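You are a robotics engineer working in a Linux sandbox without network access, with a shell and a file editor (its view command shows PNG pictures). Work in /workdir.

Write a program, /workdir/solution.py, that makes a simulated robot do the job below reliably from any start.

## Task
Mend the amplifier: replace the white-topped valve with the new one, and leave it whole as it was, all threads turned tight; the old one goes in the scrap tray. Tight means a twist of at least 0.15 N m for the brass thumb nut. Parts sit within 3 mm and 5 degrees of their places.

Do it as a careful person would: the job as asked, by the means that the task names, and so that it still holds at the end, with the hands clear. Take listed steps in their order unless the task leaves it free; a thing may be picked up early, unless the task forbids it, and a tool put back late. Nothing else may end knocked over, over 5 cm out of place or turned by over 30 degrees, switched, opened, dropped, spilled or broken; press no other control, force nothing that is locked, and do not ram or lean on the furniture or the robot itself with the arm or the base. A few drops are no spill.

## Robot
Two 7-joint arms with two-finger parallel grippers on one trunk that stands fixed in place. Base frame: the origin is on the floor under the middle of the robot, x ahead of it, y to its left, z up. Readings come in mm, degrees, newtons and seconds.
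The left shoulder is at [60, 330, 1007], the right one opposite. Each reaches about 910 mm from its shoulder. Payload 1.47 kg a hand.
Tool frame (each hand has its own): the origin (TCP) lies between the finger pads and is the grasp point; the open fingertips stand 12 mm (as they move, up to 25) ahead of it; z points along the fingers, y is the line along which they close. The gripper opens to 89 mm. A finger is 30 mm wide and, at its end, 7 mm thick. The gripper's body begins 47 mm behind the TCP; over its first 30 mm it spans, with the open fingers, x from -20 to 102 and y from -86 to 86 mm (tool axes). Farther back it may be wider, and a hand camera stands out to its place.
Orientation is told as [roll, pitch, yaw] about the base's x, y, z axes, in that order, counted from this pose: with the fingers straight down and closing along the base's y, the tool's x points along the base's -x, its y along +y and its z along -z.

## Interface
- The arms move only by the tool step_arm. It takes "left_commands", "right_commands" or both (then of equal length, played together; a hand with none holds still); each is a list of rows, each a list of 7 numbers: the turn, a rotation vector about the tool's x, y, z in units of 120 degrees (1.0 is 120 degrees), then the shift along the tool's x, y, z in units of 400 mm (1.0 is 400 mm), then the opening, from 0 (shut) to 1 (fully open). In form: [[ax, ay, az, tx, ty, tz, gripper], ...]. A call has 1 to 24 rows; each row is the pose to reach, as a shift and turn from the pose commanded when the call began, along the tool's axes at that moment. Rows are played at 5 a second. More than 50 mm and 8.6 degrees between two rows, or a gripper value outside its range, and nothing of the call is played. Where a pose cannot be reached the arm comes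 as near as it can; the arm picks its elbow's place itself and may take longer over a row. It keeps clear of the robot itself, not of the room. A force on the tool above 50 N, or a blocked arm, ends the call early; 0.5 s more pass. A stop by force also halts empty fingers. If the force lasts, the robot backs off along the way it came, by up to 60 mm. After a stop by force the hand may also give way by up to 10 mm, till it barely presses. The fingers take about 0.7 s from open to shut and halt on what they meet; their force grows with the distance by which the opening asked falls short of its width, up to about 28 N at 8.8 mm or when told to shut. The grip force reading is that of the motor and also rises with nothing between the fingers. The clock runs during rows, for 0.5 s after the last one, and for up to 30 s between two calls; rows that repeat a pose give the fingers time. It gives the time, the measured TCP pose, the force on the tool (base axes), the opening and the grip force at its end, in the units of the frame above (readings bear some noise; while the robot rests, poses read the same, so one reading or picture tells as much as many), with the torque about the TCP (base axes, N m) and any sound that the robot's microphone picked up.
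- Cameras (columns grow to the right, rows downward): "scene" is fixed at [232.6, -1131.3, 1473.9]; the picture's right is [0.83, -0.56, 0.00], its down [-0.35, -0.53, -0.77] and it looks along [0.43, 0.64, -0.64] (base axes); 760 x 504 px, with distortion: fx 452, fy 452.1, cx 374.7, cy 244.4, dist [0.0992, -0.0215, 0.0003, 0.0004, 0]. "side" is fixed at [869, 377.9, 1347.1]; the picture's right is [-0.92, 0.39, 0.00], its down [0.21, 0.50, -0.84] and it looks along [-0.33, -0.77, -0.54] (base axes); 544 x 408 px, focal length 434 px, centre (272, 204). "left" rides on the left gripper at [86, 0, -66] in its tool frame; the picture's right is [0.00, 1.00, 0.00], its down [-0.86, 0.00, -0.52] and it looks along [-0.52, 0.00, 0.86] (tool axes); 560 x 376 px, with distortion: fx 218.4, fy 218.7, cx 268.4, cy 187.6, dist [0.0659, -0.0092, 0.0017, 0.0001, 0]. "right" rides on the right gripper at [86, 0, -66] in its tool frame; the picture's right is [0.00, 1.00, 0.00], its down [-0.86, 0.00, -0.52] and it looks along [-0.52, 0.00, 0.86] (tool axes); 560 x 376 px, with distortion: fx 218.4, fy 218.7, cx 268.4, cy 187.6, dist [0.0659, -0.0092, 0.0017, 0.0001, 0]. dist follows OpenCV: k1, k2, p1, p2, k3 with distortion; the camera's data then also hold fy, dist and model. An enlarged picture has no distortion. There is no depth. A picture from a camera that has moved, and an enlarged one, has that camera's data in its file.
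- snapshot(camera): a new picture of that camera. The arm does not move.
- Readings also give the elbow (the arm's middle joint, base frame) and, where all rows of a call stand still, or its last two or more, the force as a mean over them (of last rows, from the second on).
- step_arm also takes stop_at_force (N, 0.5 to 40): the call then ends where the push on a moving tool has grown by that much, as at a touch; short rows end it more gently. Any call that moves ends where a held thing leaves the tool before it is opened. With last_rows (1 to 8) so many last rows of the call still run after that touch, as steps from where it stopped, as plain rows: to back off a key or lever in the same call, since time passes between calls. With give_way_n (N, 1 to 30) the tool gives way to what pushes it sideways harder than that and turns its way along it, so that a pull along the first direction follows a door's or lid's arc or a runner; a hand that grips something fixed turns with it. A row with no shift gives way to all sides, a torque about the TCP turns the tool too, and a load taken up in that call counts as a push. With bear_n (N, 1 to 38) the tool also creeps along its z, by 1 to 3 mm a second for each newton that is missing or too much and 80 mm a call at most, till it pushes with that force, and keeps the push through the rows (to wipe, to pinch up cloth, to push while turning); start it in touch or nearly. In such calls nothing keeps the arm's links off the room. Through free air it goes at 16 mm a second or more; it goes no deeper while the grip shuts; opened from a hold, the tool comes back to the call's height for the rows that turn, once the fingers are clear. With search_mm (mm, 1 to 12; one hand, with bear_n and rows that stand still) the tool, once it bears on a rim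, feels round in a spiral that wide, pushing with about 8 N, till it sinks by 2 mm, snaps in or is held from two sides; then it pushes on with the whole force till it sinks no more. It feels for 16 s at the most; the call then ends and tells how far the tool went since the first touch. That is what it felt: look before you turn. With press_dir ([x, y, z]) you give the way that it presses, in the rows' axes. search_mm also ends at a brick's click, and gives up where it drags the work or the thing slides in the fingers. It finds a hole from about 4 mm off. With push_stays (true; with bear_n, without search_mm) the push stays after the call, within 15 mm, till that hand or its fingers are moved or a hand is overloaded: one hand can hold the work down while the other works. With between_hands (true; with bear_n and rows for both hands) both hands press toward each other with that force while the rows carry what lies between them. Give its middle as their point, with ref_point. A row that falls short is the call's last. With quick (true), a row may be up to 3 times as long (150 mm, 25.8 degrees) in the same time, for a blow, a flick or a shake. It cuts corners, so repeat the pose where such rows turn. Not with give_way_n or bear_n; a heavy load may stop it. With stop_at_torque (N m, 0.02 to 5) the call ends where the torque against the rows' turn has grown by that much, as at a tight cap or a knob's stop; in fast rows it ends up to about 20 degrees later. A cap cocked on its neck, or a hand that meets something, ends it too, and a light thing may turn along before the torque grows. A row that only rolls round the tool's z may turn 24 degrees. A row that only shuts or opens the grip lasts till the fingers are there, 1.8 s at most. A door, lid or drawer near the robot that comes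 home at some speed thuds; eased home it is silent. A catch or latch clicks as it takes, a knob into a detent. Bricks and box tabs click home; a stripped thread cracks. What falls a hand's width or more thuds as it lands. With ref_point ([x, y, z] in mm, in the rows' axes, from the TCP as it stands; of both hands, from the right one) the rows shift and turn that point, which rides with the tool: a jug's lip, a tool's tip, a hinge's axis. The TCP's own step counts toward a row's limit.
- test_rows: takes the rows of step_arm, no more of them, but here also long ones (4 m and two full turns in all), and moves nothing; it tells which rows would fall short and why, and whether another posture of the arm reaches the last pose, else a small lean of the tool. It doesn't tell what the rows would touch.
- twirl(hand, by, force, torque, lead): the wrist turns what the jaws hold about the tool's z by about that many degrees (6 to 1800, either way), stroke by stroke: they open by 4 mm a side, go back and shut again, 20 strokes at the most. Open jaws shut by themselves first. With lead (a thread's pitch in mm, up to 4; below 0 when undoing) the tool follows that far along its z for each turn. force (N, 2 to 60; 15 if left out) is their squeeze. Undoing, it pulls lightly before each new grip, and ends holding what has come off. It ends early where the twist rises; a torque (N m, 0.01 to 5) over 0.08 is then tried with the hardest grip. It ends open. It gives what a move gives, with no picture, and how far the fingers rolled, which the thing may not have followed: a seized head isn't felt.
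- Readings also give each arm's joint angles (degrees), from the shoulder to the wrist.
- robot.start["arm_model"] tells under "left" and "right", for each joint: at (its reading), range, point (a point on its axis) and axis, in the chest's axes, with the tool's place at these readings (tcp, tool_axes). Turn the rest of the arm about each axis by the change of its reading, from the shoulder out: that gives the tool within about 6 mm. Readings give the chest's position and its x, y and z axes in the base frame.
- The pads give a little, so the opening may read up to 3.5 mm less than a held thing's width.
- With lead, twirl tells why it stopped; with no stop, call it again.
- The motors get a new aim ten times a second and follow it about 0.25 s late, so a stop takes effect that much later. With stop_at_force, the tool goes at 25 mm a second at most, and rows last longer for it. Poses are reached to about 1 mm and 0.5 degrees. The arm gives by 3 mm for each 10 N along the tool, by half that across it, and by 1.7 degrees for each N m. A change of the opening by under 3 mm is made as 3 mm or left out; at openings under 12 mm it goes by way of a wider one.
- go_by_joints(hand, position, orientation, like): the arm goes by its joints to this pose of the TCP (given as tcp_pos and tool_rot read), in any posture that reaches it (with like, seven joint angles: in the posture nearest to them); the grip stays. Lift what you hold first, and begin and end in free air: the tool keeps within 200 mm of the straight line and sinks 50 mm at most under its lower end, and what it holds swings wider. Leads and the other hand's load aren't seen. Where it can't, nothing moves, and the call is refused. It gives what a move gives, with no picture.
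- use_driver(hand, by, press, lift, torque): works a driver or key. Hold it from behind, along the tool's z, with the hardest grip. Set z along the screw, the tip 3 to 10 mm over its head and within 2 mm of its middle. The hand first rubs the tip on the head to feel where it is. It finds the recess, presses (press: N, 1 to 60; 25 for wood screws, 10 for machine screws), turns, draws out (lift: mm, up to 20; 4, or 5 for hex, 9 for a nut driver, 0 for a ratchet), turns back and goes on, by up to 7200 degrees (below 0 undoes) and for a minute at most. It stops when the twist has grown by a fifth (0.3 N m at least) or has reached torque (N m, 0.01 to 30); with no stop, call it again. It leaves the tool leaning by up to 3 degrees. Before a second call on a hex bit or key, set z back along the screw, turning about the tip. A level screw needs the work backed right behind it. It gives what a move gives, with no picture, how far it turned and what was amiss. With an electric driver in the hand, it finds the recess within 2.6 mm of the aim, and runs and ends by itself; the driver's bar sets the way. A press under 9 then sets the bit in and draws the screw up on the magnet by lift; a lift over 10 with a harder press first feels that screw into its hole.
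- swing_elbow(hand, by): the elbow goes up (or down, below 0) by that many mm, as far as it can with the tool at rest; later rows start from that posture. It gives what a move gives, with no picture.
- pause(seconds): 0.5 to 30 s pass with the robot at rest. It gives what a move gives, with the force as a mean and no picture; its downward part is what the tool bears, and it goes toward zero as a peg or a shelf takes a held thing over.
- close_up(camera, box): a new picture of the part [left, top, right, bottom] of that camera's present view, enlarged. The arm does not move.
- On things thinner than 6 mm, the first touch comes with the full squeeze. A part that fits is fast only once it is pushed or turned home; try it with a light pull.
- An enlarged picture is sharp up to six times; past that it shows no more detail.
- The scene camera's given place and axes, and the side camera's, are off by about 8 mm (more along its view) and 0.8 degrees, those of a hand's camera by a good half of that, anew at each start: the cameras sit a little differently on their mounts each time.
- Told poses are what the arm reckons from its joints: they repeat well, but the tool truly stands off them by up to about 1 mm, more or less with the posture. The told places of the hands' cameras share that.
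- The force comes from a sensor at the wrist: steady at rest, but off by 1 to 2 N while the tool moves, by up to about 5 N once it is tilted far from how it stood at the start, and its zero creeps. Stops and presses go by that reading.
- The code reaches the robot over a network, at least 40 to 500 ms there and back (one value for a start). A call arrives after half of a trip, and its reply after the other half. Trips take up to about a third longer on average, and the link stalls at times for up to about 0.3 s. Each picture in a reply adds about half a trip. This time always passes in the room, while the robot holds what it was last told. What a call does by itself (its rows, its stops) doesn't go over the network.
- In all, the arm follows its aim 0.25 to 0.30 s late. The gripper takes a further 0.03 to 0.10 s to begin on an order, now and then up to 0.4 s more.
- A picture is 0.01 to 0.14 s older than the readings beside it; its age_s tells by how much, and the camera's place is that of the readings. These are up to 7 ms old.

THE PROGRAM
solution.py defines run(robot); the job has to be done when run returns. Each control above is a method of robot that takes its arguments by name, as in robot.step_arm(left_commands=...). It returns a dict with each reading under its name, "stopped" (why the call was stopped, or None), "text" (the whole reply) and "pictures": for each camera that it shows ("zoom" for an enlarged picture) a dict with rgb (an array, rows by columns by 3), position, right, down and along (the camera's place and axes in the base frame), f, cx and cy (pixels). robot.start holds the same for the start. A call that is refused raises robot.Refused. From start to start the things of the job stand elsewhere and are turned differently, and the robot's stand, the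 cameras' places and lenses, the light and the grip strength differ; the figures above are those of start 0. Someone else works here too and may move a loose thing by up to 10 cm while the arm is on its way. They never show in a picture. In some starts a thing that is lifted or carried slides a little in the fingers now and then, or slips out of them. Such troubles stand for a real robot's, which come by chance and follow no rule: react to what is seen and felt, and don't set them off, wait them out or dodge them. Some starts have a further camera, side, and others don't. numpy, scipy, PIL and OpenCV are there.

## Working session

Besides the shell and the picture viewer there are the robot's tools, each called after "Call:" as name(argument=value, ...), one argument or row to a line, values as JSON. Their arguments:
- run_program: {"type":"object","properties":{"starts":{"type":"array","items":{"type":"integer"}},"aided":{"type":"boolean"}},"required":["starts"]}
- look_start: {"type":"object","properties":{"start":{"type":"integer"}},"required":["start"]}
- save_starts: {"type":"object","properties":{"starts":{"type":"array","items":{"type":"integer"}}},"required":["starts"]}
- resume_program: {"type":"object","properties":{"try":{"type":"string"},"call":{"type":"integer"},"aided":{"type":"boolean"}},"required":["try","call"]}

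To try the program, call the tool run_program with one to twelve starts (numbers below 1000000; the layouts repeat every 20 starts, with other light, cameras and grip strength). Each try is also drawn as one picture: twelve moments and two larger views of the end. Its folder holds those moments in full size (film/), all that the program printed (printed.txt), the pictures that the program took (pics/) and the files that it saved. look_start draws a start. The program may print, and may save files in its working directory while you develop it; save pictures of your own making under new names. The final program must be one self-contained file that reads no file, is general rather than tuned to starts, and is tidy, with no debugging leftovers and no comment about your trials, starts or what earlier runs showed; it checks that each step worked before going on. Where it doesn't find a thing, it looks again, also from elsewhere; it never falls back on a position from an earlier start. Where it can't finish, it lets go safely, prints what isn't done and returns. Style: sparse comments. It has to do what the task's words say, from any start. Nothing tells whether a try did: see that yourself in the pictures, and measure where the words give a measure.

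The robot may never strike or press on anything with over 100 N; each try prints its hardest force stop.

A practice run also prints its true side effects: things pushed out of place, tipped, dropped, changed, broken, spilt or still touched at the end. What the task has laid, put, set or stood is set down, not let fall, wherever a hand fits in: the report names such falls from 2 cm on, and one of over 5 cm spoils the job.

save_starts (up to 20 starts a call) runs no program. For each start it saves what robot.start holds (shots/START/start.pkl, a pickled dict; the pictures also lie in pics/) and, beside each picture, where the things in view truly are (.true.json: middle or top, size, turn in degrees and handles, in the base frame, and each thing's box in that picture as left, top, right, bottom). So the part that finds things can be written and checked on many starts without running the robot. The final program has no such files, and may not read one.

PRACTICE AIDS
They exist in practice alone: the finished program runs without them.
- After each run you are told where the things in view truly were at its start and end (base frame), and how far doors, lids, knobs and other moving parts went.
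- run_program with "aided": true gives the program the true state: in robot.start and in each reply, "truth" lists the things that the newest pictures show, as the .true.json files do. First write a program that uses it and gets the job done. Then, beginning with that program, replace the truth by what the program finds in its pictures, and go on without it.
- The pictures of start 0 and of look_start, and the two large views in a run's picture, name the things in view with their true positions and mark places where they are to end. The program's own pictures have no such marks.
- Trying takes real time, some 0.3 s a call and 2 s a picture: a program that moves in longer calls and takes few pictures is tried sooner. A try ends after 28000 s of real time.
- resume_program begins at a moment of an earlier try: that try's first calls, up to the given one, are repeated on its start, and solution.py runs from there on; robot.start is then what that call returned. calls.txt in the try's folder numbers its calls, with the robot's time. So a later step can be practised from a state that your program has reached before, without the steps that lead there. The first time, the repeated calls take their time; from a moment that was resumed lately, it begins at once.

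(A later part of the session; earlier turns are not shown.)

```bash
cd /workdir; cat src/60_workshop.py src/70_repair.py src/90_main.py
```

```text
# ---------------------------------------------------------------- finding, taking and setting down

Route = collections.namedtuple("Route", "cost hand place grip goal")
NO_ROUTE = Route(np.inf, None, None, None, None)
AWKWARD, SLIDE = 14, 5
LOOKOUTS = (300, 20, 180, 220), (330, 30, 70, 280), (350, 30, -70, 400), (420, 10, 0, 900)


class Workshop:
    def __init__(self, robot):
        self.robot, self.working, self.blocked = robot, None, []
        self.hands = [Hand(robot, name, self.obstacles) for name in ("left", "right")]
        self.amp, self.leaflet = Amplifier("amplifier"), Leaflet("leaflet")
        self.tray, self.holder, self.bar = Tray("scrap tray"), Holder("valve holder"), Bar("bar")
        self.nuts = [Nut("first nut"), Nut("second nut")]
        self.old, self.kept, self.new = Valve("old valve"), Valve("sound valve"), Valve("new valve")
        self.socket = Socket("socket")
        self.things = [self.amp, self.leaflet, self.tray, self.holder, self.socket, self.bar, *self.nuts,
                       self.old, self.kept, self.new]
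        owners = {hand.name: hand for hand in self.hands}
        self.views = [View(picture, owners.get(camera)) for camera, picture in robot.start["pictures"].items()]
        self.fixed = [camera for camera in robot.start["pictures"] if camera not in owners]

    def standing(self, but=None):
        return [thing for thing in self.things if thing is not but and thing.offset is not None and not thing.in_hand]

    def obstacles(self, hand=None, but=None):
        prisms = [prism for thing in self.standing(but) for prism in thing.prisms()]
        return prisms + [(*pos(other.pose)[:2], 0, 0, 0, 115, 2000) for other in self.hands if hand not in (None, other)]

    def use(self, hand):
        if hand is not self.working:
            self.hands[hand is self.hands[0]].park()
            self.working = hand
        if not hand.calibrated:
            self.calibrate(hand)

    def observer(self, point):
        """Readies the hand that is best placed to look at a point."""
        hand = min(self.hands, key=lambda h: np.linalg.norm(point - h.chain.shoulder) - 130 * h.calibrated)
        self.use(hand)
        return hand

    def calibrate(self, hand, reach=50):
        """Finds how the hand's camera sits, and the amplifier with it, from four sides."""
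        amp, views, traces, known = self.amp, [], [], hand.camera
        hand.set_jaws(JAWS)
        point = apply(amp.pose, [[0, 0, 110]])[0]
        for side in (-120, -40, 40, 120):
            if hand.face(point, 230, 25, azimuth(point - hand.chain.shoulder) + side):
                views.append(hand.snapshot())
        if len(views) < 3:
            raise Setback(f"the {hand.name} hand gets no view of the amplifier")
        shifts, turns = lattice(span(reach, 5), span(reach, 5), [0]), about(Z, span(18, 2))
        rough = best(scan(views, amp.outline, amp.pose, shifts, turns, 6), amp.pose)[0]
        for view in views:
            T = best(locate(view, amp.outline, up(z) @ rough, (12, 12, 0, 0, 0, 4)) for z in (-6, 0, 6))[0]
            T = refine(view, amp.outline, T, (5, 5, 8, 0, 0, 2), (3, 2, 1.2))[0]
            traces.append(Trace(view, amp.outline, T))
            traces[-1].match(T, 1)

        def place(p):
            hand.camera = CAMERA @ shift(p[:3]) @ turn(p[3:6])
            return rough @ flat(p[6], p[7], 0, p[8])

        p, spread = np.zeros(9), np.array([3, 3, 6, .4, .4, .4, 20, 20, 5])
        for noise in (8, 4, 2, 1, .4):
            p = solve_pose(traces, place, p, spread, noise)
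        for reach in (1.5, 1):
            traces = [Trace(view, amp.outline, place(p)) for view in views]
            for trace in traces:
                trace.match(place(p), reach)
            p = solve_pose(traces, place, p, spread, .4)
        T = place(p)
        if sorted(trace.support(T) for trace in traces)[-3] < amp.least_support:
            hand.camera, amp.sure = known, False
            raise Setback("the amplifier was not recognised")
        if not amp.sure or gap(T, amp.pose) > 3:
            amp.put(T)
        hand.calibrated = amp.sure = True
        self.views += views

    def confirm(self, thing, view, reach=7):
        pose, support = thing.fit(view, reach)
        thing.sure = support > thing.least_support
        if thing.sure:
            thing.put(pose, thing.parent)
        return thing.sure

    def inspect(self, hand, thing, reach=7):
        return self.confirm(thing, hand.close_up(thing.extent(reach + 8)), reach)

    def need(self, *things):
        for thing in things:
            if not thing.sure:
                self.find(thing)

    def find(self, thing):
        """Looks for a thing where it last sat, then on the bench, then for its having toppled."""
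        parent, offset = (thing.parent, thing.offset) if thing.parent else thing.perch or (None, None)
        if parent and not self.recognise(parent):
            self.find(parent)
        if parent and self.perched(thing, thing.seated(parent.pose @ offset), parent) or self.search(thing):
            return
        if not (parent and self.perched(thing, thing.toppled(parent.pose @ offset))):
            raise Setback(f"the {thing.name} was not found")

    def glances(self, point, distance, tilt, extent, subject):
        """Enlarged views of a point from two sides, in which the other things are masked."""
        hand = self.observer(point)
        for side, more in ((180, 0), (60, 12)):
            if hand.face(point, distance, tilt + more, side + azimuth(point - hand.chain.shoulder)):
                yield self.masked(hand.close_up(extent), subject)

    def masked(self, view, subject):
        view.blockers = np.vstack([view.blockers] + [placed(other.pose, other.balls) for other in self.standing(subject)
                                                     if other.sure and other is not subject.parent])
        return view

    def recognise(self, thing, reach=7):
        """Whether a thing is within reach of where it is thought to be."""
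        for view in self.glances(pos(thing.pose), thing.viewing, thing.obliquity, thing.extent(reach + 16), thing):
            if reach > 7:
                thing.put(thing.fit(view, reach)[0], thing.parent)
            if self.confirm(thing, view, 7 if reach == 7 else 3):
                return True
        return False

    def perched(self, thing, guesses, parent=None):
        if not guesses:
            return False
        poses = np.array([pose for pose, _ in guesses])
        extent = apply(poses @ inv(thing.pose), thing.extent(22)).reshape(-1, 3)
        for view in self.glances(pos(poses).mean(0), thing.viewing + 20, 25, extent, thing):
            pose, support = best(locate(view, thing.outline, pose, spread) for pose, spread in guesses)
            if support > thing.least_support:
                thing.put(pose, parent)
                thing.sure, thing.propped = True, parent is None
                return True
        return False

    def lookouts(self, point):
        """Views of the bench round a point, from ever farther off, each with the radius that it is good for."""
        for distance, tilt, side, radius in LOOKOUTS:
            hand = self.observer(point)
            if hand.face(point, distance, tilt, side + azimuth(point - hand.chain.shoulder)):
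                self.views.append(hand.snapshot())
                yield self.views[-1], radius
        for camera in self.fixed:
            yield View(self.robot.snapshot(camera=camera)["pictures"][camera]), 900

    def search(self, thing):
        if not thing.patches:
            return False
        before, last, views, avoid, props = copy.copy(thing), flat(*pos(thing.pose)[:2], BENCH), [], [], []
        others = [other for other in self.standing(thing) if other.parent is not thing and other.sure]
        for other in others:
            (avoid if thing.shuns(other) else props).extend(other.prisms())
        for view, radius in self.lookouts(pos(last)):
            views.append(view if thing is self.amp else self.masked(view, thing))
            for group in (views[-1:], views):
                spot, score = seek(group, thing.patches, thing.turns, around(pos(last), radius), 3 if radius < 300 else 5,
                                   avoid, props if isinstance(thing, Nut) else ())
                if score > .3:
                    thing.lose(spot)
                    thing.propped = thing is self.new and gap(spot, self.holder.pose) < 95
                    if thing is self.amp:
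                        self.calibrate(self.observer(pos(spot)))
                    if thing.sure or self.recognise(thing, 14):
                        return True
                    vars(thing).update(vars(before))
                    avoid.append((*pos(spot)[:2], 0, 0, 0, 30, 2000))
        return False

    def spots(self, thing, count=20):
        """Free places on the bench, well in from its edge, and what each costs."""
        xs, ys = np.arange(-200, 1200, 10.), np.arange(-1200, 1200, 10.)
        x, y = np.meshgrid(xs, ys, indexing="ij")
        bare = (overhead(self.views, "bench", x, y, BENCH) > .45).astype(np.uint8)
        _, labels, stats, _ = cv2.connectedComponentsWithStats(cv2.morphologyEx(bare, cv2.MORPH_OPEN, np.ones((4, 4))))
        top = np.zeros_like(bare)
        cv2.fillConvexPoly(top, cv2.convexHull(cv2.findNonZero(np.uint8(labels == stats[1:, 4].argmax() + 1))), 1)
        inland, empty = (10 * cv2.distanceTransform(mask, cv2.DIST_L2, 5) for mask in (top, bare))
        near = (empty > 25) & (np.min([np.hypot(x - h.chain.shoulder[0], y - h.chain.shoulder[1]) for h in self.hands], 0) < 740)
        near[::2], near[:, ::2] = False, False
        T = flat(x[near][:, None], y[near][:, None], BENCH, thing.headings)
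        balls = placed(T @ thing.resting, thing.balls * [1, 1, 0, 1])
        cells = (balls[..., 1::-1] - [ys[0], xs[0]]) / 10
        edge, blank = ((sample(distances, cells) - balls[..., 3]).min(-1) for distances in (inland, empty))
        room, berth = (clearance(balls * [1, 1, 0, 1], prisms)
                       for prisms in (self.obstacles(but=thing) + self.blocked, self.holder.prisms()))
        cost = gap(T, thing.pose) / 100 + np.where((edge > 25) & (blank > 12) & (room > 22), 0, np.inf)
        for distance, wanted in ((edge, 120), (room, 70), (berth, 90)):
            cost += 9 * (1 - np.minimum(distance / wanted, 1)) ** 2
        chosen = []
        for i in np.argsort(cost.min(1)):
            if len(chosen) < count and cost[i].min() < np.inf and all(gap(T[i, 0], T[j, 0]) > 35 for j in chosen):
                chosen.append(i)
        fine = np.isfinite(cost[chosen])
        if not fine.any():
            if not thing.in_hand:
                list(self.lookouts(pos(thing.pose) * [1, 1, 0] + BENCH * Z))
            raise Setback(f"there is no room on the bench for the {thing.name}")
        return T[chosen][fine], cost[chosen][fine]

    def routes(self, thing, places, goals, costs=0, grips=None, hands=None):
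        """For each of the places, the cheapest way to take a thing there and bring it to one of the goals."""
        prisms, found = self.obstacles(but=thing), [NO_ROUTE] * len(places)
        poses, extra = grips or thing.grips(places[0])
        moves = swing(places[:, None], goals) / 120 + costs
        for hand in hands or self.hands:
            take = hand.access(places[:, None] @ poses, thing.gape, prisms) + extra
            take += (hand is not self.working) + 2 * (not hand.calibrated)
            usable = np.flatnonzero(np.isfinite(take).any(0))
            if len(usable):
                give = hand.access(goals[:, None] @ poses[usable], thing.gape, prisms)
                for i, place in enumerate(places):
                    total = take[i, usable] + give + moves[i, :, None]
                    g, k = np.unravel_index(total.argmin(), total.shape)
                    if total[g, k] < found[i].cost:
                        found[i] = Route(total[g, k], hand, place, poses[usable[k]], goals[g])
        return found

    def route(self, thing, goals, costs=0, grips=None, hands=None):
        places, hand = thing.places(), thing.parent
        if not thing.in_hand:
            return min(self.routes(thing, places, goals, costs, grips, hands), key=lambda route: route.cost)
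        poses = inv(places) @ hand.pose
        total = hand.access(goals @ poses[:, None], thing.gape, self.obstacles()) + swing(places[:, None], goals) / 120 + costs
        i, g = np.unravel_index(total.argmin(), total.shape)
        return Route(total[i, g], hand, places[i], poses[i], goals[g]) if total[i, g] < np.inf else NO_ROUTE

    def take(self, thing, route):
        """Looks from just behind the grip, then takes hold."""
        hand = route.hand
        self.use(hand)
        thing.put(route.place, thing.parent)
        hand.travel(back(thing.pose @ route.grip, HOVER))
        hand.set_jaws(thing.gape)
        if not self.inspect(hand, thing):
            raise Setback(f"the {thing.name} is no longer in its place")
        if thing.parent is self.amp and thing.home is not None:
            thing.home[:2, 3] = thing.offset[:2, 3]
        T = thing.pose @ route.grip
        if hand.rate(T[None], thing.gape, self.obstacles(but=thing))[0] == np.inf:
            raise Setback(f"the {thing.name} needs another grip")
        if not (hand.glide(back(T, HOVER - 5)) and hand.glide(T, stop_at_force=6)):
            thing.sure = False
            raise Setback(f"the fingers met something beside the {thing.name}")
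        hand.set_jaws(0)
        if abs(hand.opening - thing.width) > 3.5:
            thing.sure = False
            hand.set_jaws(thing.gape)
            raise Setback(f"the fingers missed the {thing.name}")

    def lift(self, hand, thing, height=HOVER):
        thing.perch = thing.parent and (thing.parent, thing.offset)
        thing.put(thing.pose, hand)
        hand.held, thing.offset[1, 3] = thing, 0
        hand.line(up(height) @ hand.aim, step=15, stop_at_force=22)
        self.check_hold(hand)

    def check_hold(self, hand):
        if hand.stopped or not hand.holds:
            raise Setback(f"the {hand.held.name} was not carried safely")

    def pick(self, thing, route):
        if thing.in_hand:
            thing.put(route.place, route.hand)
        else:
            self.take(thing, route)
            self.lift(route.hand, thing)
        return route.hand, route.goal

    def fetch(self, thing, goals, costs=0, grips=None, hands=None):
        """Gets a thing into a grip that suits one of the goals, if need be by way of another place."""
        for _ in range(4):
            self.need(thing)
            route = self.route(thing, goals, costs, grips, hands)
            if route.cost - np.min(costs) > AWKWARD and self.relay(thing, route, goals, costs, grips, hands):
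                continue
            if route.hand is None:
                break
            return self.pick(thing, route)
< truncated lines 286-347 >
...:
        """Lowers what the hand holds until it meets something, at most entry above the goal."""
        T = goal @ inv(hand.held.offset)
        if hand.glide(up(entry + SLIDE + 6) @ T, step=10) and hand.play([hand.aim]):
            hand.glide(up(-7) @ T, step=4, stop_at_force=4)
        if not hand.stopped or not hand.holds or hand.above(goal) > entry + SLIDE + 4:
            raise Setback(f"the {hand.held.name} did not meet its place")

    def seat(self, hand, goal, entry, search):
        """Lowers what the hand holds into its place, feeling round if it lands on a rim."""
        self.touch(hand, goal, entry)
        if hand.above(goal) > entry / 2:
            hand.press(6, 2, search_mm=search)
            if not hand.holds or hand.above(goal) > entry / 2 + SLIDE * ("it sank" in hand.stopped):
                raise Setback(f"the {hand.held.name} did not go into its place")

# ---------------------------------------------------------------- the repair

PITCH, THREAD = 1.0, 6.3
TIGHT, FIRM = .22, .28


class Wrench:
    """A hand that works a nut on its stud, within a range of angles."""

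    def __init__(self, hand, nut, stud, grip, low, high):
        self.hand, self.nut, self.stud, self.grip, self.low, self.high = hand, nut, stud, grip, low, high
        self.angle = None

    def place(self, angle, rise=0.):
        return self.stud() @ up(self.nut.height + rise) @ about(Z, angle)

    def twist(self, end, lead=0., jaws=None, **options):
        """Turns to an angle, following a thread of this lead; tells whether it got there."""
        hand, start = self.hand, self.angle
        angles = np.linspace(start, end, int(abs(end - start) / (23 if slant(self.grip @ DOWN) < .01 else 8)) + 2)
        heights = np.clip(self.nut.height + lead * (angles - start) / 360, 0, THREAD)
        ran = hand.play(self.place(angles, heights - self.nut.height) @ self.grip, jaws, **options)
        if not ran:
            middle = (start + end) / 2
            end = middle + yaw_of(inv(self.place(middle)) @ hand.pose @ inv(self.grip))
        self.angle, self.nut.height = end, np.clip(self.nut.height + lead * (end - start) / 360, 0, THREAD)
        self.nut.put(self.place(0), self.nut.parent)
        return ran

    def regrip(self, angle):
        hand = self.hand
        self.twist(self.angle, jaws=self.nut.gape)
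        self.twist(angle)
        if gap(hand.pose, hand.aim) > 1.5:
            hand.glide(hand.aim)
        hand.set_jaws(0)
        if hand.stopped or abs(hand.opening - self.nut.width) > 3.5:
            self.nut.sure = False
            raise Setback(f"the fingers missed the {self.nut.name}")

    def undo(self):
        """Turns until a light pull lifts the nut."""
        hand = self.hand
        for _ in range(int(3600 / (self.high - self.low)) + 1):
            self.twist(self.high, PITCH)
            if self.nut.height > THREAD - 1:
                before = pos(hand.pose)[2]
                hand.line(up(8) @ hand.aim, step=2, stop_at_force=4)
                if pos(hand.pose)[2] > before + 1.2:
                    return
            self.regrip(self.low)
        raise Setback(f"the {self.nut.name} does not come off")

    def do_up(self):
        for _ in range(int(3600 / (self.high - self.low)) + 1):
            if not self.twist(self.low, PITCH, stop_at_torque=.2) and self.tighten() > TIGHT:
                self.nut.height = 0
                return
            self.regrip(self.high)
        raise Setback(f"the {self.nut.name} does not get tight")

    def tighten(self):
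        """Turns on in small steps; gives the greatest torque felt."""
        most = self.hand.torque[2]
        for _ in range(12):
            if most > FIRM or self.angle - 3 < self.low:
                break
            self.twist(self.angle - 3)
            most = max(most, self.hand.torque[2])
        return most


class Repair(Workshop):
    def survey(self):
        if self.amp.offset is not None:
            self.views = [View(self.robot.snapshot(camera=camera)["pictures"][camera]) for camera in self.fixed]
            self.views += [hand.snapshot() for hand in self.hands]
        avoid = []
        for thing in (self.amp, self.leaflet, self.tray, self.holder):
            thing.put(seek(self.views, thing.patches, thing.turns, avoid=avoid)[0])
            avoid += thing.prisms()
        self.leaflet.sure = True
        self.bar.mount(self.amp, flat(40, 0, 150))
        for nut, y in zip(self.nuts, (82, -82)):
            nut.mount(self.amp, flat(40, y, 150))
        self.observer(pos(self.bar.pose))
        sockets = sorted((flat(40, y, 100) for y in (-36, 36)), key=self.whiteness)
        for valve, socket in zip((self.kept, self.old), sockets):
            valve.mount(self.amp, socket)
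        self.socket.mount(self.amp, sockets[1])

    def gather(self):
        self.need(self.holder)
        if self.new.offset is None:
            self.new.put(self.holder.pose @ self.new.resting)
        self.need(self.new, self.tray)

    def whiteness(self, socket):
        top = apply(self.amp.pose @ socket, ring(3, 48, circle(45)))
        return np.mean([np.log(np.median(sample(view.smooth(.8), view.pixels(top))) + 9) for view in self.views[-4:]])

    def wrench(self, nut):
        """The hand, grip and range of turns with which a nut on its stud is best worked."""
        def stud():
            return self.amp.pose @ nut.home

        prisms, options, spins = self.obstacles(but=nut), [], np.arange(0, 720, 4.)
        for hand in self.hands:
            for pose, extra in zip(*nut.grips(stud(), [0])):
                cost = hand.access(stud() @ about(Z, spins) @ pose, nut.gape, prisms)
                for fine, run in itertools.groupby(range(len(spins)), lambda i: cost[i] < np.inf):
                    run = list(run)[:80]
                    if fine and len(run) > 8:
                        total = 200 / len(run) + extra + np.mean(cost[run]) + 2 * (not hand.calibrated)
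                        options.append((Wrench(hand, nut, stud, pose, spins[run[1]], spins[run[-2]]), -total))
        if not options:
            raise Setback(f"no hand can turn the {nut.name}")
        return best(options)[0]

    def grasp(self, wrench, angle):
        wrench.angle = angle
        self.take(wrench.nut, Route(0, wrench.hand, wrench.place(angle), wrench.grip, None))

    def unscrew(self, nut):
        self.need(nut)
        if nut.parent is self.amp:
            wrench = self.wrench(nut)
            self.grasp(wrench, wrench.low)
            wrench.undo()
            nut.put(wrench.hand.pose @ inv(wrench.grip), self.amp)
            self.lift(wrench.hand, nut, HOVER - 15)
            nut.height, nut.perch = THREAD, (self.amp, nut.home @ up(THREAD))
        self.store(nut)

    def scrap(self):
        self.need(self.tray, self.old)
        if self.old.parent is not self.tray:
            beds, costs = self.tray.beds()
            hand, goal = self.fetch(self.old, *self.old.layings(self.tray.pose @ beds, costs))
            self.lay(hand, self.aim_at(hand, self.tray, goal), self.tray)

    def into_holder(self, goals=None, costs=0):
        goals = self.holder.pose @ flat(0, 0, 59.75, circle(10)) if goals is None else goals
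        hand, goal = self.fetch(self.new, goals, costs)
        self.new.keyed = False
        goal = self.aim_at(hand, self.holder, goal)
        self.seat(hand, goal, 13, 6)
        self.let_go(hand, goal, self.holder)

    def read_stripe(self, bearings):
        """Looks at the upright new valve from these sides, and again from where its stripe is, to key it."""
        valve = self.new
        hand = self.observer(pos(valve.pose))

        def look(bearing):
            if not hand.face(apply(valve.pose, [[0, 0, -5]])[0], 165, 40, bearing):
                return None
            view = hand.close_up(valve.extent(12))
            if not self.confirm(valve, view):
                raise Setback("the new valve does not stand where it was put")
            angle = valve.stripe(view)
            if angle is None:
                return None
            valve.put(valve.pose @ about(Z, angle), valve.parent)
            return azimuth(apply(inv(valve.pose), [pos(view.pose)])[0])

        for bearing in bearings:
            obliquity = look(bearing)
            if obliquity is not None:
                if abs(obliquity) > 30:
                    look(yaw_of(valve.pose))
                valve.keyed = True
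                return True
        return False

    def key_in_holder(self):
        """Finds the stripe of the new valve; if no view shows it, the valve is turned for the next look."""
        valve = self.new
        outward = azimuth(pos(valve.pose) - self.working.chain.shoulder)
        if not self.read_stripe(outward + np.array([-110, 0, 110, 180, -55, 55])):
            valve.keyed = True
            try:
                self.into_holder(valve.pose @ about(Z, np.arange(90, 271, 15)))
            finally:
                valve.keyed = False
            raise Setback("the stripe on the new valve was not seen")

    def insert(self):
        """Stands the new valve in its holder to find its key, and brings it to the socket from there."""
        valve, goals = self.new, self.socket.pose[None]
        if not valve.keyed:
            self.need(self.holder)
            if valve.parent is not self.holder:
                self.into_holder()
            self.key_in_holder()
        if valve.parent is self.holder:
            turns = self.holder.pose @ flat(0, 0, 59.75, circle(15))
            onward = np.array([route.cost for route in self.routes(valve, turns, goals)])
            if self.route(valve, goals).cost > onward.min() + 2.5:
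                self.into_holder(turns, 3 * onward)
                self.key_in_holder()
        hand, goal = self.fetch(valve, goals)
        goal = self.aim_at(hand, self.socket, goal)
        self.press_home(hand, goal)
        self.let_go(hand, goal, self.socket)
        valve.snapped = True

    def plug_in(self):
        valve = self.new
        self.need(self.socket, valve)
        if not valve.snapped:
            self.insert()
        self.read_stripe(yaw_of(self.socket.pose) + np.array([0, -35, 35]))
        if swing(valve.pose, self.socket.pose) > valve.tolerance:
            valve.snapped, valve.tolerance = False, 5
            raise Setback("the new valve sits askew")

    def press_home(self, hand, goal):
        """Tries round the goal until the pins give under a light push, then pushes until they snap in."""
        for nudge in np.vstack([[0, 0, 0], ring(2.2, 0, circle(60))]):
            self.touch(hand, shift(nudge) @ goal, 13)
            entered = hand.press(10, 5) > 1.5 or hand.above(goal) < 7.5
            if entered:
                hand.press(30, 10, give_way_n=2)
            snapped = "snap" in hand.text
            hand.press(1, 5)
            if snapped:
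                return
            if entered:
                break
        raise Setback("the new valve did not snap into its socket")

    def refit_bar(self):
        bar = self.bar
        self.need(self.amp, bar)
        if bar.parent is not self.amp:
            self.store(bar)
            hand, goal = self.fetch(bar, (self.amp.pose @ bar.home)[None])
            goal = self.aim_at(hand, self.amp, goal)
            self.seat(hand, goal, 14, 4)
            self.let_go(hand, goal, self.amp)
            if not self.inspect(hand, bar, 3):
                raise Setback("the bar does not lie on its posts")

    def screw_on(self, nut):
        self.need(self.amp, nut)
        if nut.parent is not self.amp:
            self.store(nut)
        wrench = self.wrench(nut)
        hand = wrench.hand
        if nut.parent is self.amp:
            self.grasp(wrench, wrench.high)
        else:
            nut.height, wrench.angle = 6, wrench.high
            goal = wrench.place(wrench.high)
            self.fetch(nut, goal[None], 0, (wrench.grip[None], np.zeros(1)), [hand])
            goal = self.aim_at(hand, self.amp, goal)
            self.seat(hand, goal, 5, 3)
            slid, hand.held = hand.above(goal) > 2, None
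            nut.put(goal, self.amp)
            if slid:
                wrench.regrip(wrench.high)
            nut.height -= 1
        wrench.do_up()
        self.let_go(hand, wrench.place(0), self.amp, nut)

    def recover(self):
        """After a setback: notes what has been lost, draws the hand back and puts down what it holds."""
        hand = self.working
        if hand is None:
            return
        hand.aim, thing = hand.pose, hand.held
        if thing and not hand.holds:
            x, y, _ = pos(thing.pose)
            thing.lose(flat(x, y, ground(x, y, self.obstacles()), yaw_of(thing.pose)))
            hand.held = None
        if not hand.held:
            hand.set_jaws(min(max(hand.opening + 12, 34), JAWS))
        goal = up(30) @ hand.pose if hand.held else back(hand.pose, 30)
        if np.isfinite(hand.chain.solve(goal[None])[1][0]):
            hand.glide(goal, step=15, stop_at_force=25)
        if hand.held:
            self.check_hold(hand)
            self.put_down(thing)

    def put_down(self, thing):
        if thing is self.new:
            keyed, thing.keyed = thing.keyed, False
            if keyed or self.route(thing, *thing.layings(*self.spots(thing))).hand is None:
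                return self.into_holder()
        self.store(thing)

    def attempt(self, step, tries=7):
        """Tells whether a step got done, recovering after each setback."""
        for number in range(tries):
            try:
                if number:
                    self.recover()
                step()
                return True
            except (Setback, self.robot.Refused) as setback:
                print(f"Setback: {setback}")
        return False

    def steps(self):
        return ([("find the amplifier", self.survey), ("find the new valve, its holder and the tray", self.gather)]
                + [(f"take off the {nut.name}", functools.partial(self.unscrew, nut)) for nut in self.nuts]
                + [("take off the bar", functools.partial(self.store, self.bar)),
                   ("put the old valve in the scrap tray", self.scrap),
                   ("plug in the new valve", self.plug_in),
                   ("put the bar back", self.refit_bar)]
                + [(f"tighten the {nut.name}", functools.partial(self.screw_on, nut)) for nut in self.nuts[::-1]]
                + [("see the old valve in the scrap tray", self.scrap),
                   ("move the hands clear", lambda: self.working.park())])


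def run(robot):
    repair = Repair(robot)
    steps = repair.steps()
    for number, (_, step) in enumerate(steps):
        if not repair.attempt(step):
            repair.attempt(repair.recover, 2)
            repair.attempt(steps[-1][1], 2)
            print("Not done:", "; ".join(name for name, _ in steps[number:-1]))
            return
    print("The amplifier is mended.")
```

```bash
cd /workdir; sed -n 283,350p src/60_workshop.py; cat src/50_hand.py
```

```text
            if route.hand is None:
                break
            return self.pick(thing, route)
        raise Setback(f"no hand can bring the {thing.name} where it belongs")

    def relay(self, thing, direct, *task):
        """Sets a thing down where it can be taken better, if there is such a place."""
        spots, costs = self.spots(thing, 12)
        onward = np.array([route.cost for route in self.routes(thing, spots @ thing.resting, *task)])
        fine = onward < direct.cost - 4
        route = self.route(thing, *thing.layings(spots[fine], costs[fine] + onward[fine])) if fine.any() else NO_ROUTE
        if route.hand:
            self.lay(*self.pick(thing, route))
        return bool(route.hand)

    def store(self, thing):
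        """Sees to it that a thing rests on the bench, the right way up."""
        for _ in range(6):
            self.need(thing)
            if thing.stored:
                return
            route = self.route(thing, *thing.layings(*self.spots(thing)))
            if route.hand is None:
                break
            self.lay(*self.pick(thing, route))
        raise Setback(f"the {thing.name} could not be laid on the bench")

    def carry(self, hand, goal, height=HOVER):
        hand.travel(up(height) @ goal @ inv(hand.held.offset))
        self.check_hold(hand)

    def aim_at(self, hand, target, goal):
        """Carries over a goal, corrected by a fresh look at the thing it belongs to."""
        place = inv(target.pose) @ goal
        hand.held.perch = target, inv(target.pose) @ hand.held.settled(goal) if target is self.tray else place
        hand.overlook(up(HOVER) @ goal @ inv(hand.held.offset), target.extent(0))
        self.check_hold(hand)
        if not self.inspect(hand, target):
            raise Setback(f"the {target.name} is no longer in its place")
        self.carry(hand, target.pose @ place)
        return target.pose @ place

    def let_go(self, hand, pose, parent=None, thing=None):
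        thing, hand.held = thing or hand.held, None
        thing.put(pose, parent)
        thing.perch, thing.propped = parent and (parent, thing.offset), False
        hand.set_jaws(thing.gape)
        hand.glide(back(hand.pose, HOVER), step=15)

    def lay(self, hand, goal, parent=None):
        """Lowers what the hand holds until it touches, and lets go."""
        thing = hand.held
        self.carry(hand, goal)
        T = goal @ inv(thing.offset)
        if hand.glide(up(16) @ T, step=5, stop_at_force=8):
            hand.line(up(-8) @ T, step=4, stop_at_force=3)
        if hand.holds and 9 < hand.above(goal) < 25:
            hand.press(6, 6)
        if not hand.holds or hand.above(goal) > 14:
            self.blocked += thing.prisms()
            raise Setback(f"the {thing.name} did not come down on its place")
        self.let_go(hand, thing.settled(goal), parent)
        self.inspect(hand, thing, 20)

    def touch(self, hand, goal, entry):
        """Lowers what the hand holds until it meets something, at most entry above the goal."""
        T = goal @ inv(hand.held.offset)
        if hand.glide(up(entry + SLIDE + 6) @ T, step=10) and hand.play([hand.aim]):
# ---------------------------------------------------------------- moving a hand

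HOVER = 45


class Hand:
    def __init__(self, robot, name, obstacles):
        self.robot, self.name, self.obstacles = robot, name, obstacles
        self.chain = Chain(robot.start["arm_model"][name], np.array(robot.start["chest position"]))
        self.camera, self.calibrated, self.offsets = CAMERA, False, []
        self.held = None
        self.read(robot.start)
        self.aim, self.jaws = self.pose, JAWS

    @property
    def load(self):
        return placed(self.held.offset, self.held.balls) if self.held else NOTHING

    @property
    def holds(self):
        return abs(self.opening - self.held.width) < 5

    def above(self, goal):
        return pos(self.pose @ self.held.offset)[2] - pos(goal)[2]

    def read(self, reply):
        def reading(key):
            return np.array(reply[f"{self.name}_{key}"], float)

        self.pose = shift(reading("tcp_pos"))
        self.pose[:3, :3] = Rotation.from_euler("xyz", reading("tool_rot"), degrees=True).as_matrix() @ DOWN[:3, :3]
        self.force, self.torque = reading("contact_force"), reading("wrist_torque")
        self.opening, self.joints = float(reading("opening")), reading("joint angles")
        self.stopped, self.text = reply.get("stopped") or "", reply.get("text") or ""

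    def play(self, poses, jaws=None, **options):
        """Runs through absolute poses; tells whether the rows ran to their end."""
        jaws = np.broadcast_to(self.jaws if jaws is None else jaws, len(poses))
        for first in range(0, len(poses), 24):
            rows, last = [], np.zeros(3)
            for T, width in zip(poses[first:first + 24], jaws[first:]):
                step = inv(self.aim) @ T
                v = rotvec(step)
                last = min(v, v - 360 * unit(v), key=lambda w: np.linalg.norm(w - last))
                rows.append([float(x) for x in (*last / 120, *pos(step) / 400, width / JAWS)])
            self.read(self.robot.step_arm(**{f"{self.name}_commands": rows}, **options))
            self.jaws = width
            self.aim = self.pose if self.stopped or "bear_n" in options else T
            if self.stopped:
                return False
        return True

    def line(self, goal, step=45, jaws=None, **options):
        count = int(max(gap(self.aim, goal) / step, swing(self.aim, goal) / 8)) + 1
        return self.play(between(self.aim, goal, np.minimum(np.arange(1, count + 2) / count, 1)), jaws, **options)

    def glide(self, goal, step=45, **options):
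        """A straight move that begins in free air, and so can make up for a drifted aim."""
        self.true_aim()
        return self.line(goal, step, **options)

    def true_aim(self):
        drift = inv(self.aim) @ self.pose
        move, spin = pos(drift), rotvec(drift)
        self.aim = self.aim @ shift(move * (abs(move) > .7)) @ turn(spin * (abs(spin) > .35))

    def set_jaws(self, width):
        self.play([self.aim] * 2, width)

    def press(self, force, rows, **options):
        """Bears straight down; gives how far the hand sank."""
        before = pos(self.pose)[2]
        self.play([self.aim] * rows, bear_n=force, press_dir=(-self.aim[2, :3]).tolist(), **options)
        return before - pos(self.pose)[2]

    def snapshot(self):
        reply = self.robot.snapshot(camera=self.name)
        return View(reply["pictures"][self.name], self)

    def lens(self):
        """What the camera would take in from here."""
        lens = View(self.robot.start["pictures"][self.name])
        lens.told, lens.blockers = self.pose @ self.camera, placed(self.pose, self.load)
        lens.hide_fingers(self.pose, self.opening)
        return lens

    def close_up(self, points):
        """An enlarged picture of these points."""
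        lens = self.lens()
        uv = np.clip(lens.pixels(points), 0, lens.size)
        half = max(np.ptp(uv[:, 0]) / 2, np.ptp(uv[:, 1]) * .75, 47) * np.array([1, 2 / 3])
        half = np.minimum(half, lens.size / 2)
        middle = np.clip((uv.min(0) + uv.max(0)) / 2, half, lens.size - half)
        reply = self.robot.close_up(camera=self.name, box=[int(round(x)) for x in (*middle - half, *middle + half)])
        return View(reply["pictures"]["zoom"], self)

    def room(self, T, q, opening, prisms, load=NOTHING):
        """Clearance of hand, arm and load from things, and from the bench."""
        balls = np.concatenate([placed(T, np.vstack([hand_balls(opening), load])), self.chain.place(q)[1]], -2)
        return clearance(balls, prisms), headroom(balls)

    def rate(self, T, opening, prisms, margin=.5, load=NOTHING):
        """What stacked poses cost; infinite where they are out of reach or come too near to something."""
        q, cost = self.chain.solve(T)
        fine = np.isfinite(cost)
        if fine.any():
            room, height = self.room(T[fine], q[fine], opening, prisms, load)
            cost[fine] += np.where(np.minimum(room, height) > margin, 4 * np.exp(-room / 8), np.inf)
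        return cost

    def access(self, T, opening, prisms):
        """The same for poses that must also be reached from behind and from above."""
        cost = self.rate(T, opening, prisms)
        for hover in (back(T, HOVER), up(HOVER) @ T):
            fine = np.isfinite(cost)
            if fine.any():
                cost[fine] += self.rate(hover[fine], opening, prisms, 4) / 4
        return cost

    def vantages(self, point, distance, tilt, bearing, prisms):
        """Poses that show a point from about this distance, tilt and bearing, the best first."""
        bearings, tilts, rolls, extra = grid(bearing + circle(20), np.arange(0, 71, 10), circle(20), [0, 25, 70])
        rays = shift(point) @ about(Z, bearings) @ about(Y, tilts) @ about(Z, rolls)
        T = rays @ up(distance + extra) @ DOWN @ inv(CAMERA)
        sight = placed(rays, np.array([[0, 0, z, 4] for z in range(15, 150, 15)]))
        screens = [prism for prism in prisms if beside(*point[:2], prism) > 8]
        cost = (slant(T @ DOWN) / 30 + slant(inv(about(Z, bearing) @ about(Y, tilt)) @ rays) / 12 + extra / 20
                + 4 * (clearance(sight, screens) < 0))
        likely = np.argsort(cost)[:3000]
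        cost = cost[likely] + self.rate(T[likely], self.opening, prisms, 26, self.load)
        return T[likely][np.argsort(cost)[:min(np.isfinite(cost).sum(), 8)]]

    def face(self, point, distance, tilt=0, bearing=0):
        poses = self.vantages(point, distance, tilt, bearing, self.obstacles(self))
        return any(self.travel(T, insist=False) for T in poses)

    def overlook(self, hover, points):
        """Goes to a pose beside the hover from which neither fingers nor load hide the points."""
        offsets = lattice([-70, -35, 0, 35, 70], [-70, -35, 0, 35, 70], [0, 15, 45])
        T = shift(offsets) @ hover
        seen = self.lens().sees(apply(self.pose @ inv(T), points)).mean(-1)
        cost = self.rate(T, self.opening, self.obstacles(self), 12, self.load) / 4 - 8 * np.minimum(seen, .85)
        cost += np.linalg.norm(offsets, axis=1) / 50
        self.travel(T[cost.argmin()] if cost.min() < np.inf else hover)

    def park(self):
        self.travel(shift(self.chain.shoulder + [290, 0, 140]) @ about(Z, 180) @ DOWN)

    def line_is_free(self, A, B, prisms, margin):
        """Whether a straight move keeps the margin; near its ends it may be as tight as they are."""
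        T = between(A, B, np.linspace(0, 1, max(int(gap(A, B) / 16), 9)))
        q, cost = self.chain.solve(T)
        if not np.isfinite(cost[1:]).all() or abs(np.diff(q[1:], axis=0)).max() > 25:
            return False
        room = np.minimum(*self.room(T, q, self.opening, prisms, self.load))
        tight = [room[end] - .5 + .1 * np.linalg.norm(pos(T - T[end])[:, :2], axis=1) for end in (0, -1)]
        return (room >= np.minimum(np.minimum(*tight), margin)).all()

    def stages(self, T, prisms):
        """Poses in free air that a straight move joins to T, with their joint angles and costs."""
        found = []
        for height in (0, 35, 70, 110, 160, 220):
            offsets = np.vstack([[0, 0, height], ring(70, height, np.arange(0, 360, 45)),
                                 unit((self.chain.shoulder - pos(T)) * [1, 1, 0]) * 150 + height * Z])
            S = shift(offsets) @ T
            q, cost = self.chain.solve(S)
            room = np.minimum(*self.room(S, q, self.opening, prisms, self.load))
            cost = np.where(room > 28, cost * 5 + np.hypot(*offsets[:, :2].T) + height, np.inf)
            free = (i for i in np.argsort(cost) if cost[i] < np.inf and self.line_is_free(T, S[i], prisms, 6))
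            found += [(S[i], q[i], cost[i]) for i in itertools.islice(free, 3)]
        return found

    def hubs(self):
        """Roomy poses in front of the robot, as stages."""
        inward, radius = grid(-np.sign(self.chain.shoulder[1]) * np.array([-15, 10, 35, 60]), [290, 420])
        T = shift(self.chain.shoulder) @ about(Z, inward) @ flat(radius, 0, 170, 180) @ DOWN
        return [hub for hub in zip(T, *self.chain.solve(T)) if hub[2] < np.inf]

    def travel(self, goal, insist=True):
        """Goes to a pose in free air, clear of all that is known; tells whether there was a way."""
        if gap(self.pose, goal) < 1.5 and swing(self.pose, goal) < 1:
            return True
        prisms = self.obstacles(self)
        if not (self.arch(goal, prisms) or self.detour(goal, prisms)):
            if insist:
                raise Setback(f"there is no free way for the {self.name} hand")
            return False
        if not self.stopped and (gap(self.pose, goal) > 1.5 or swing(self.pose, goal) > 1):
            self.glide(goal)
        if self.stopped or gap(self.pose, goal) > 4:
            raise Setback(f"the {self.name} hand did not get where it was sent")
        return True

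    def arch(self, goal, prisms):
        """Goes straight, or else up, across and down, if the goal is near enough for that."""
        start = self.pose
        if gap(start, goal) > (480 if self.held else 260) or swing(start, goal) > 60 or abs(self.joints[2]) > 20:
            return False
        tops = max(pos(start)[2], pos(goal)[2]) + np.array([0, 20, 45, 80])
        for way in [[]] + [[up(top - pos(T)[2]) @ T for T in (start, goal)] for top in tops]:
            legs = [(A, B) for A, B in zip([start] + way, way + [goal]) if gap(A, B) + swing(A, B) > 1]
            if all(self.line_is_free(A, B, prisms, 12) for A, B in legs):
                for _, B in legs:
                    if not self.glide(B):
                        break
                return True
        return False

    def link(self, starts, ends, prisms):
        """The cheapest pair of stages between which the joints can move freely."""
        for start, end in sorted(itertools.product(starts, ends), key=lambda pair: pair[0][2] + pair[1][2]):
            path = np.linspace(start[1], end[1], 25)
            if np.min(self.room(self.chain.place(path)[0], path, self.opening, prisms, self.load)) > 25:
                return start, end
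        return None

    def detour(self, goal, prisms):
        """Goes by the joints from a free pose near here to one near the goal, checked from the true posture."""
        ends = self.stages(goal, prisms)
        for _ in range(6):
            q, cost = self.chain.solve(self.pose[None])
            drift = self.joints - q[0] if cost[0] < np.inf else 0
            starts = [(T, self.joints if gap(T, self.pose) < 1 else q + drift, cost)
                      for T, q, cost in self.stages(self.pose, prisms)] or [(self.pose, self.joints, 0)]
            direct = self.link(starts, ends, prisms)
            pair = direct or self.link(starts, [hub for hub in self.hubs() if self.link([hub], ends, prisms)], prisms)
            if not pair:
                return False
            if gap(pair[0][0], self.pose) > 1:
                self.glide(pair[0][0])
            else:
                self.by_joints(*pair[1][:2])
                if direct:
                    return True
            if self.stopped:
                return True
        return False

    def by_joints(self, goal, q, splits=2):
        angles = Rotation.from_matrix((goal @ DOWN)[:3, :3]).as_euler("xyz", degrees=True)
        try:
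            self.read(self.robot.go_by_joints(hand=self.name, position=pos(goal).tolist(),
                                              orientation=angles.tolist(), like=q.tolist()))
        except self.robot.Refused:
            if not splits:
                raise
            halfway = (self.joints + q) / 2
            self.by_joints(self.chain.place(halfway)[0], halfway, splits - 1)
            if not self.stopped:
                self.by_joints(goal, q, splits - 1)
        self.aim = self.pose if self.stopped else goal
```

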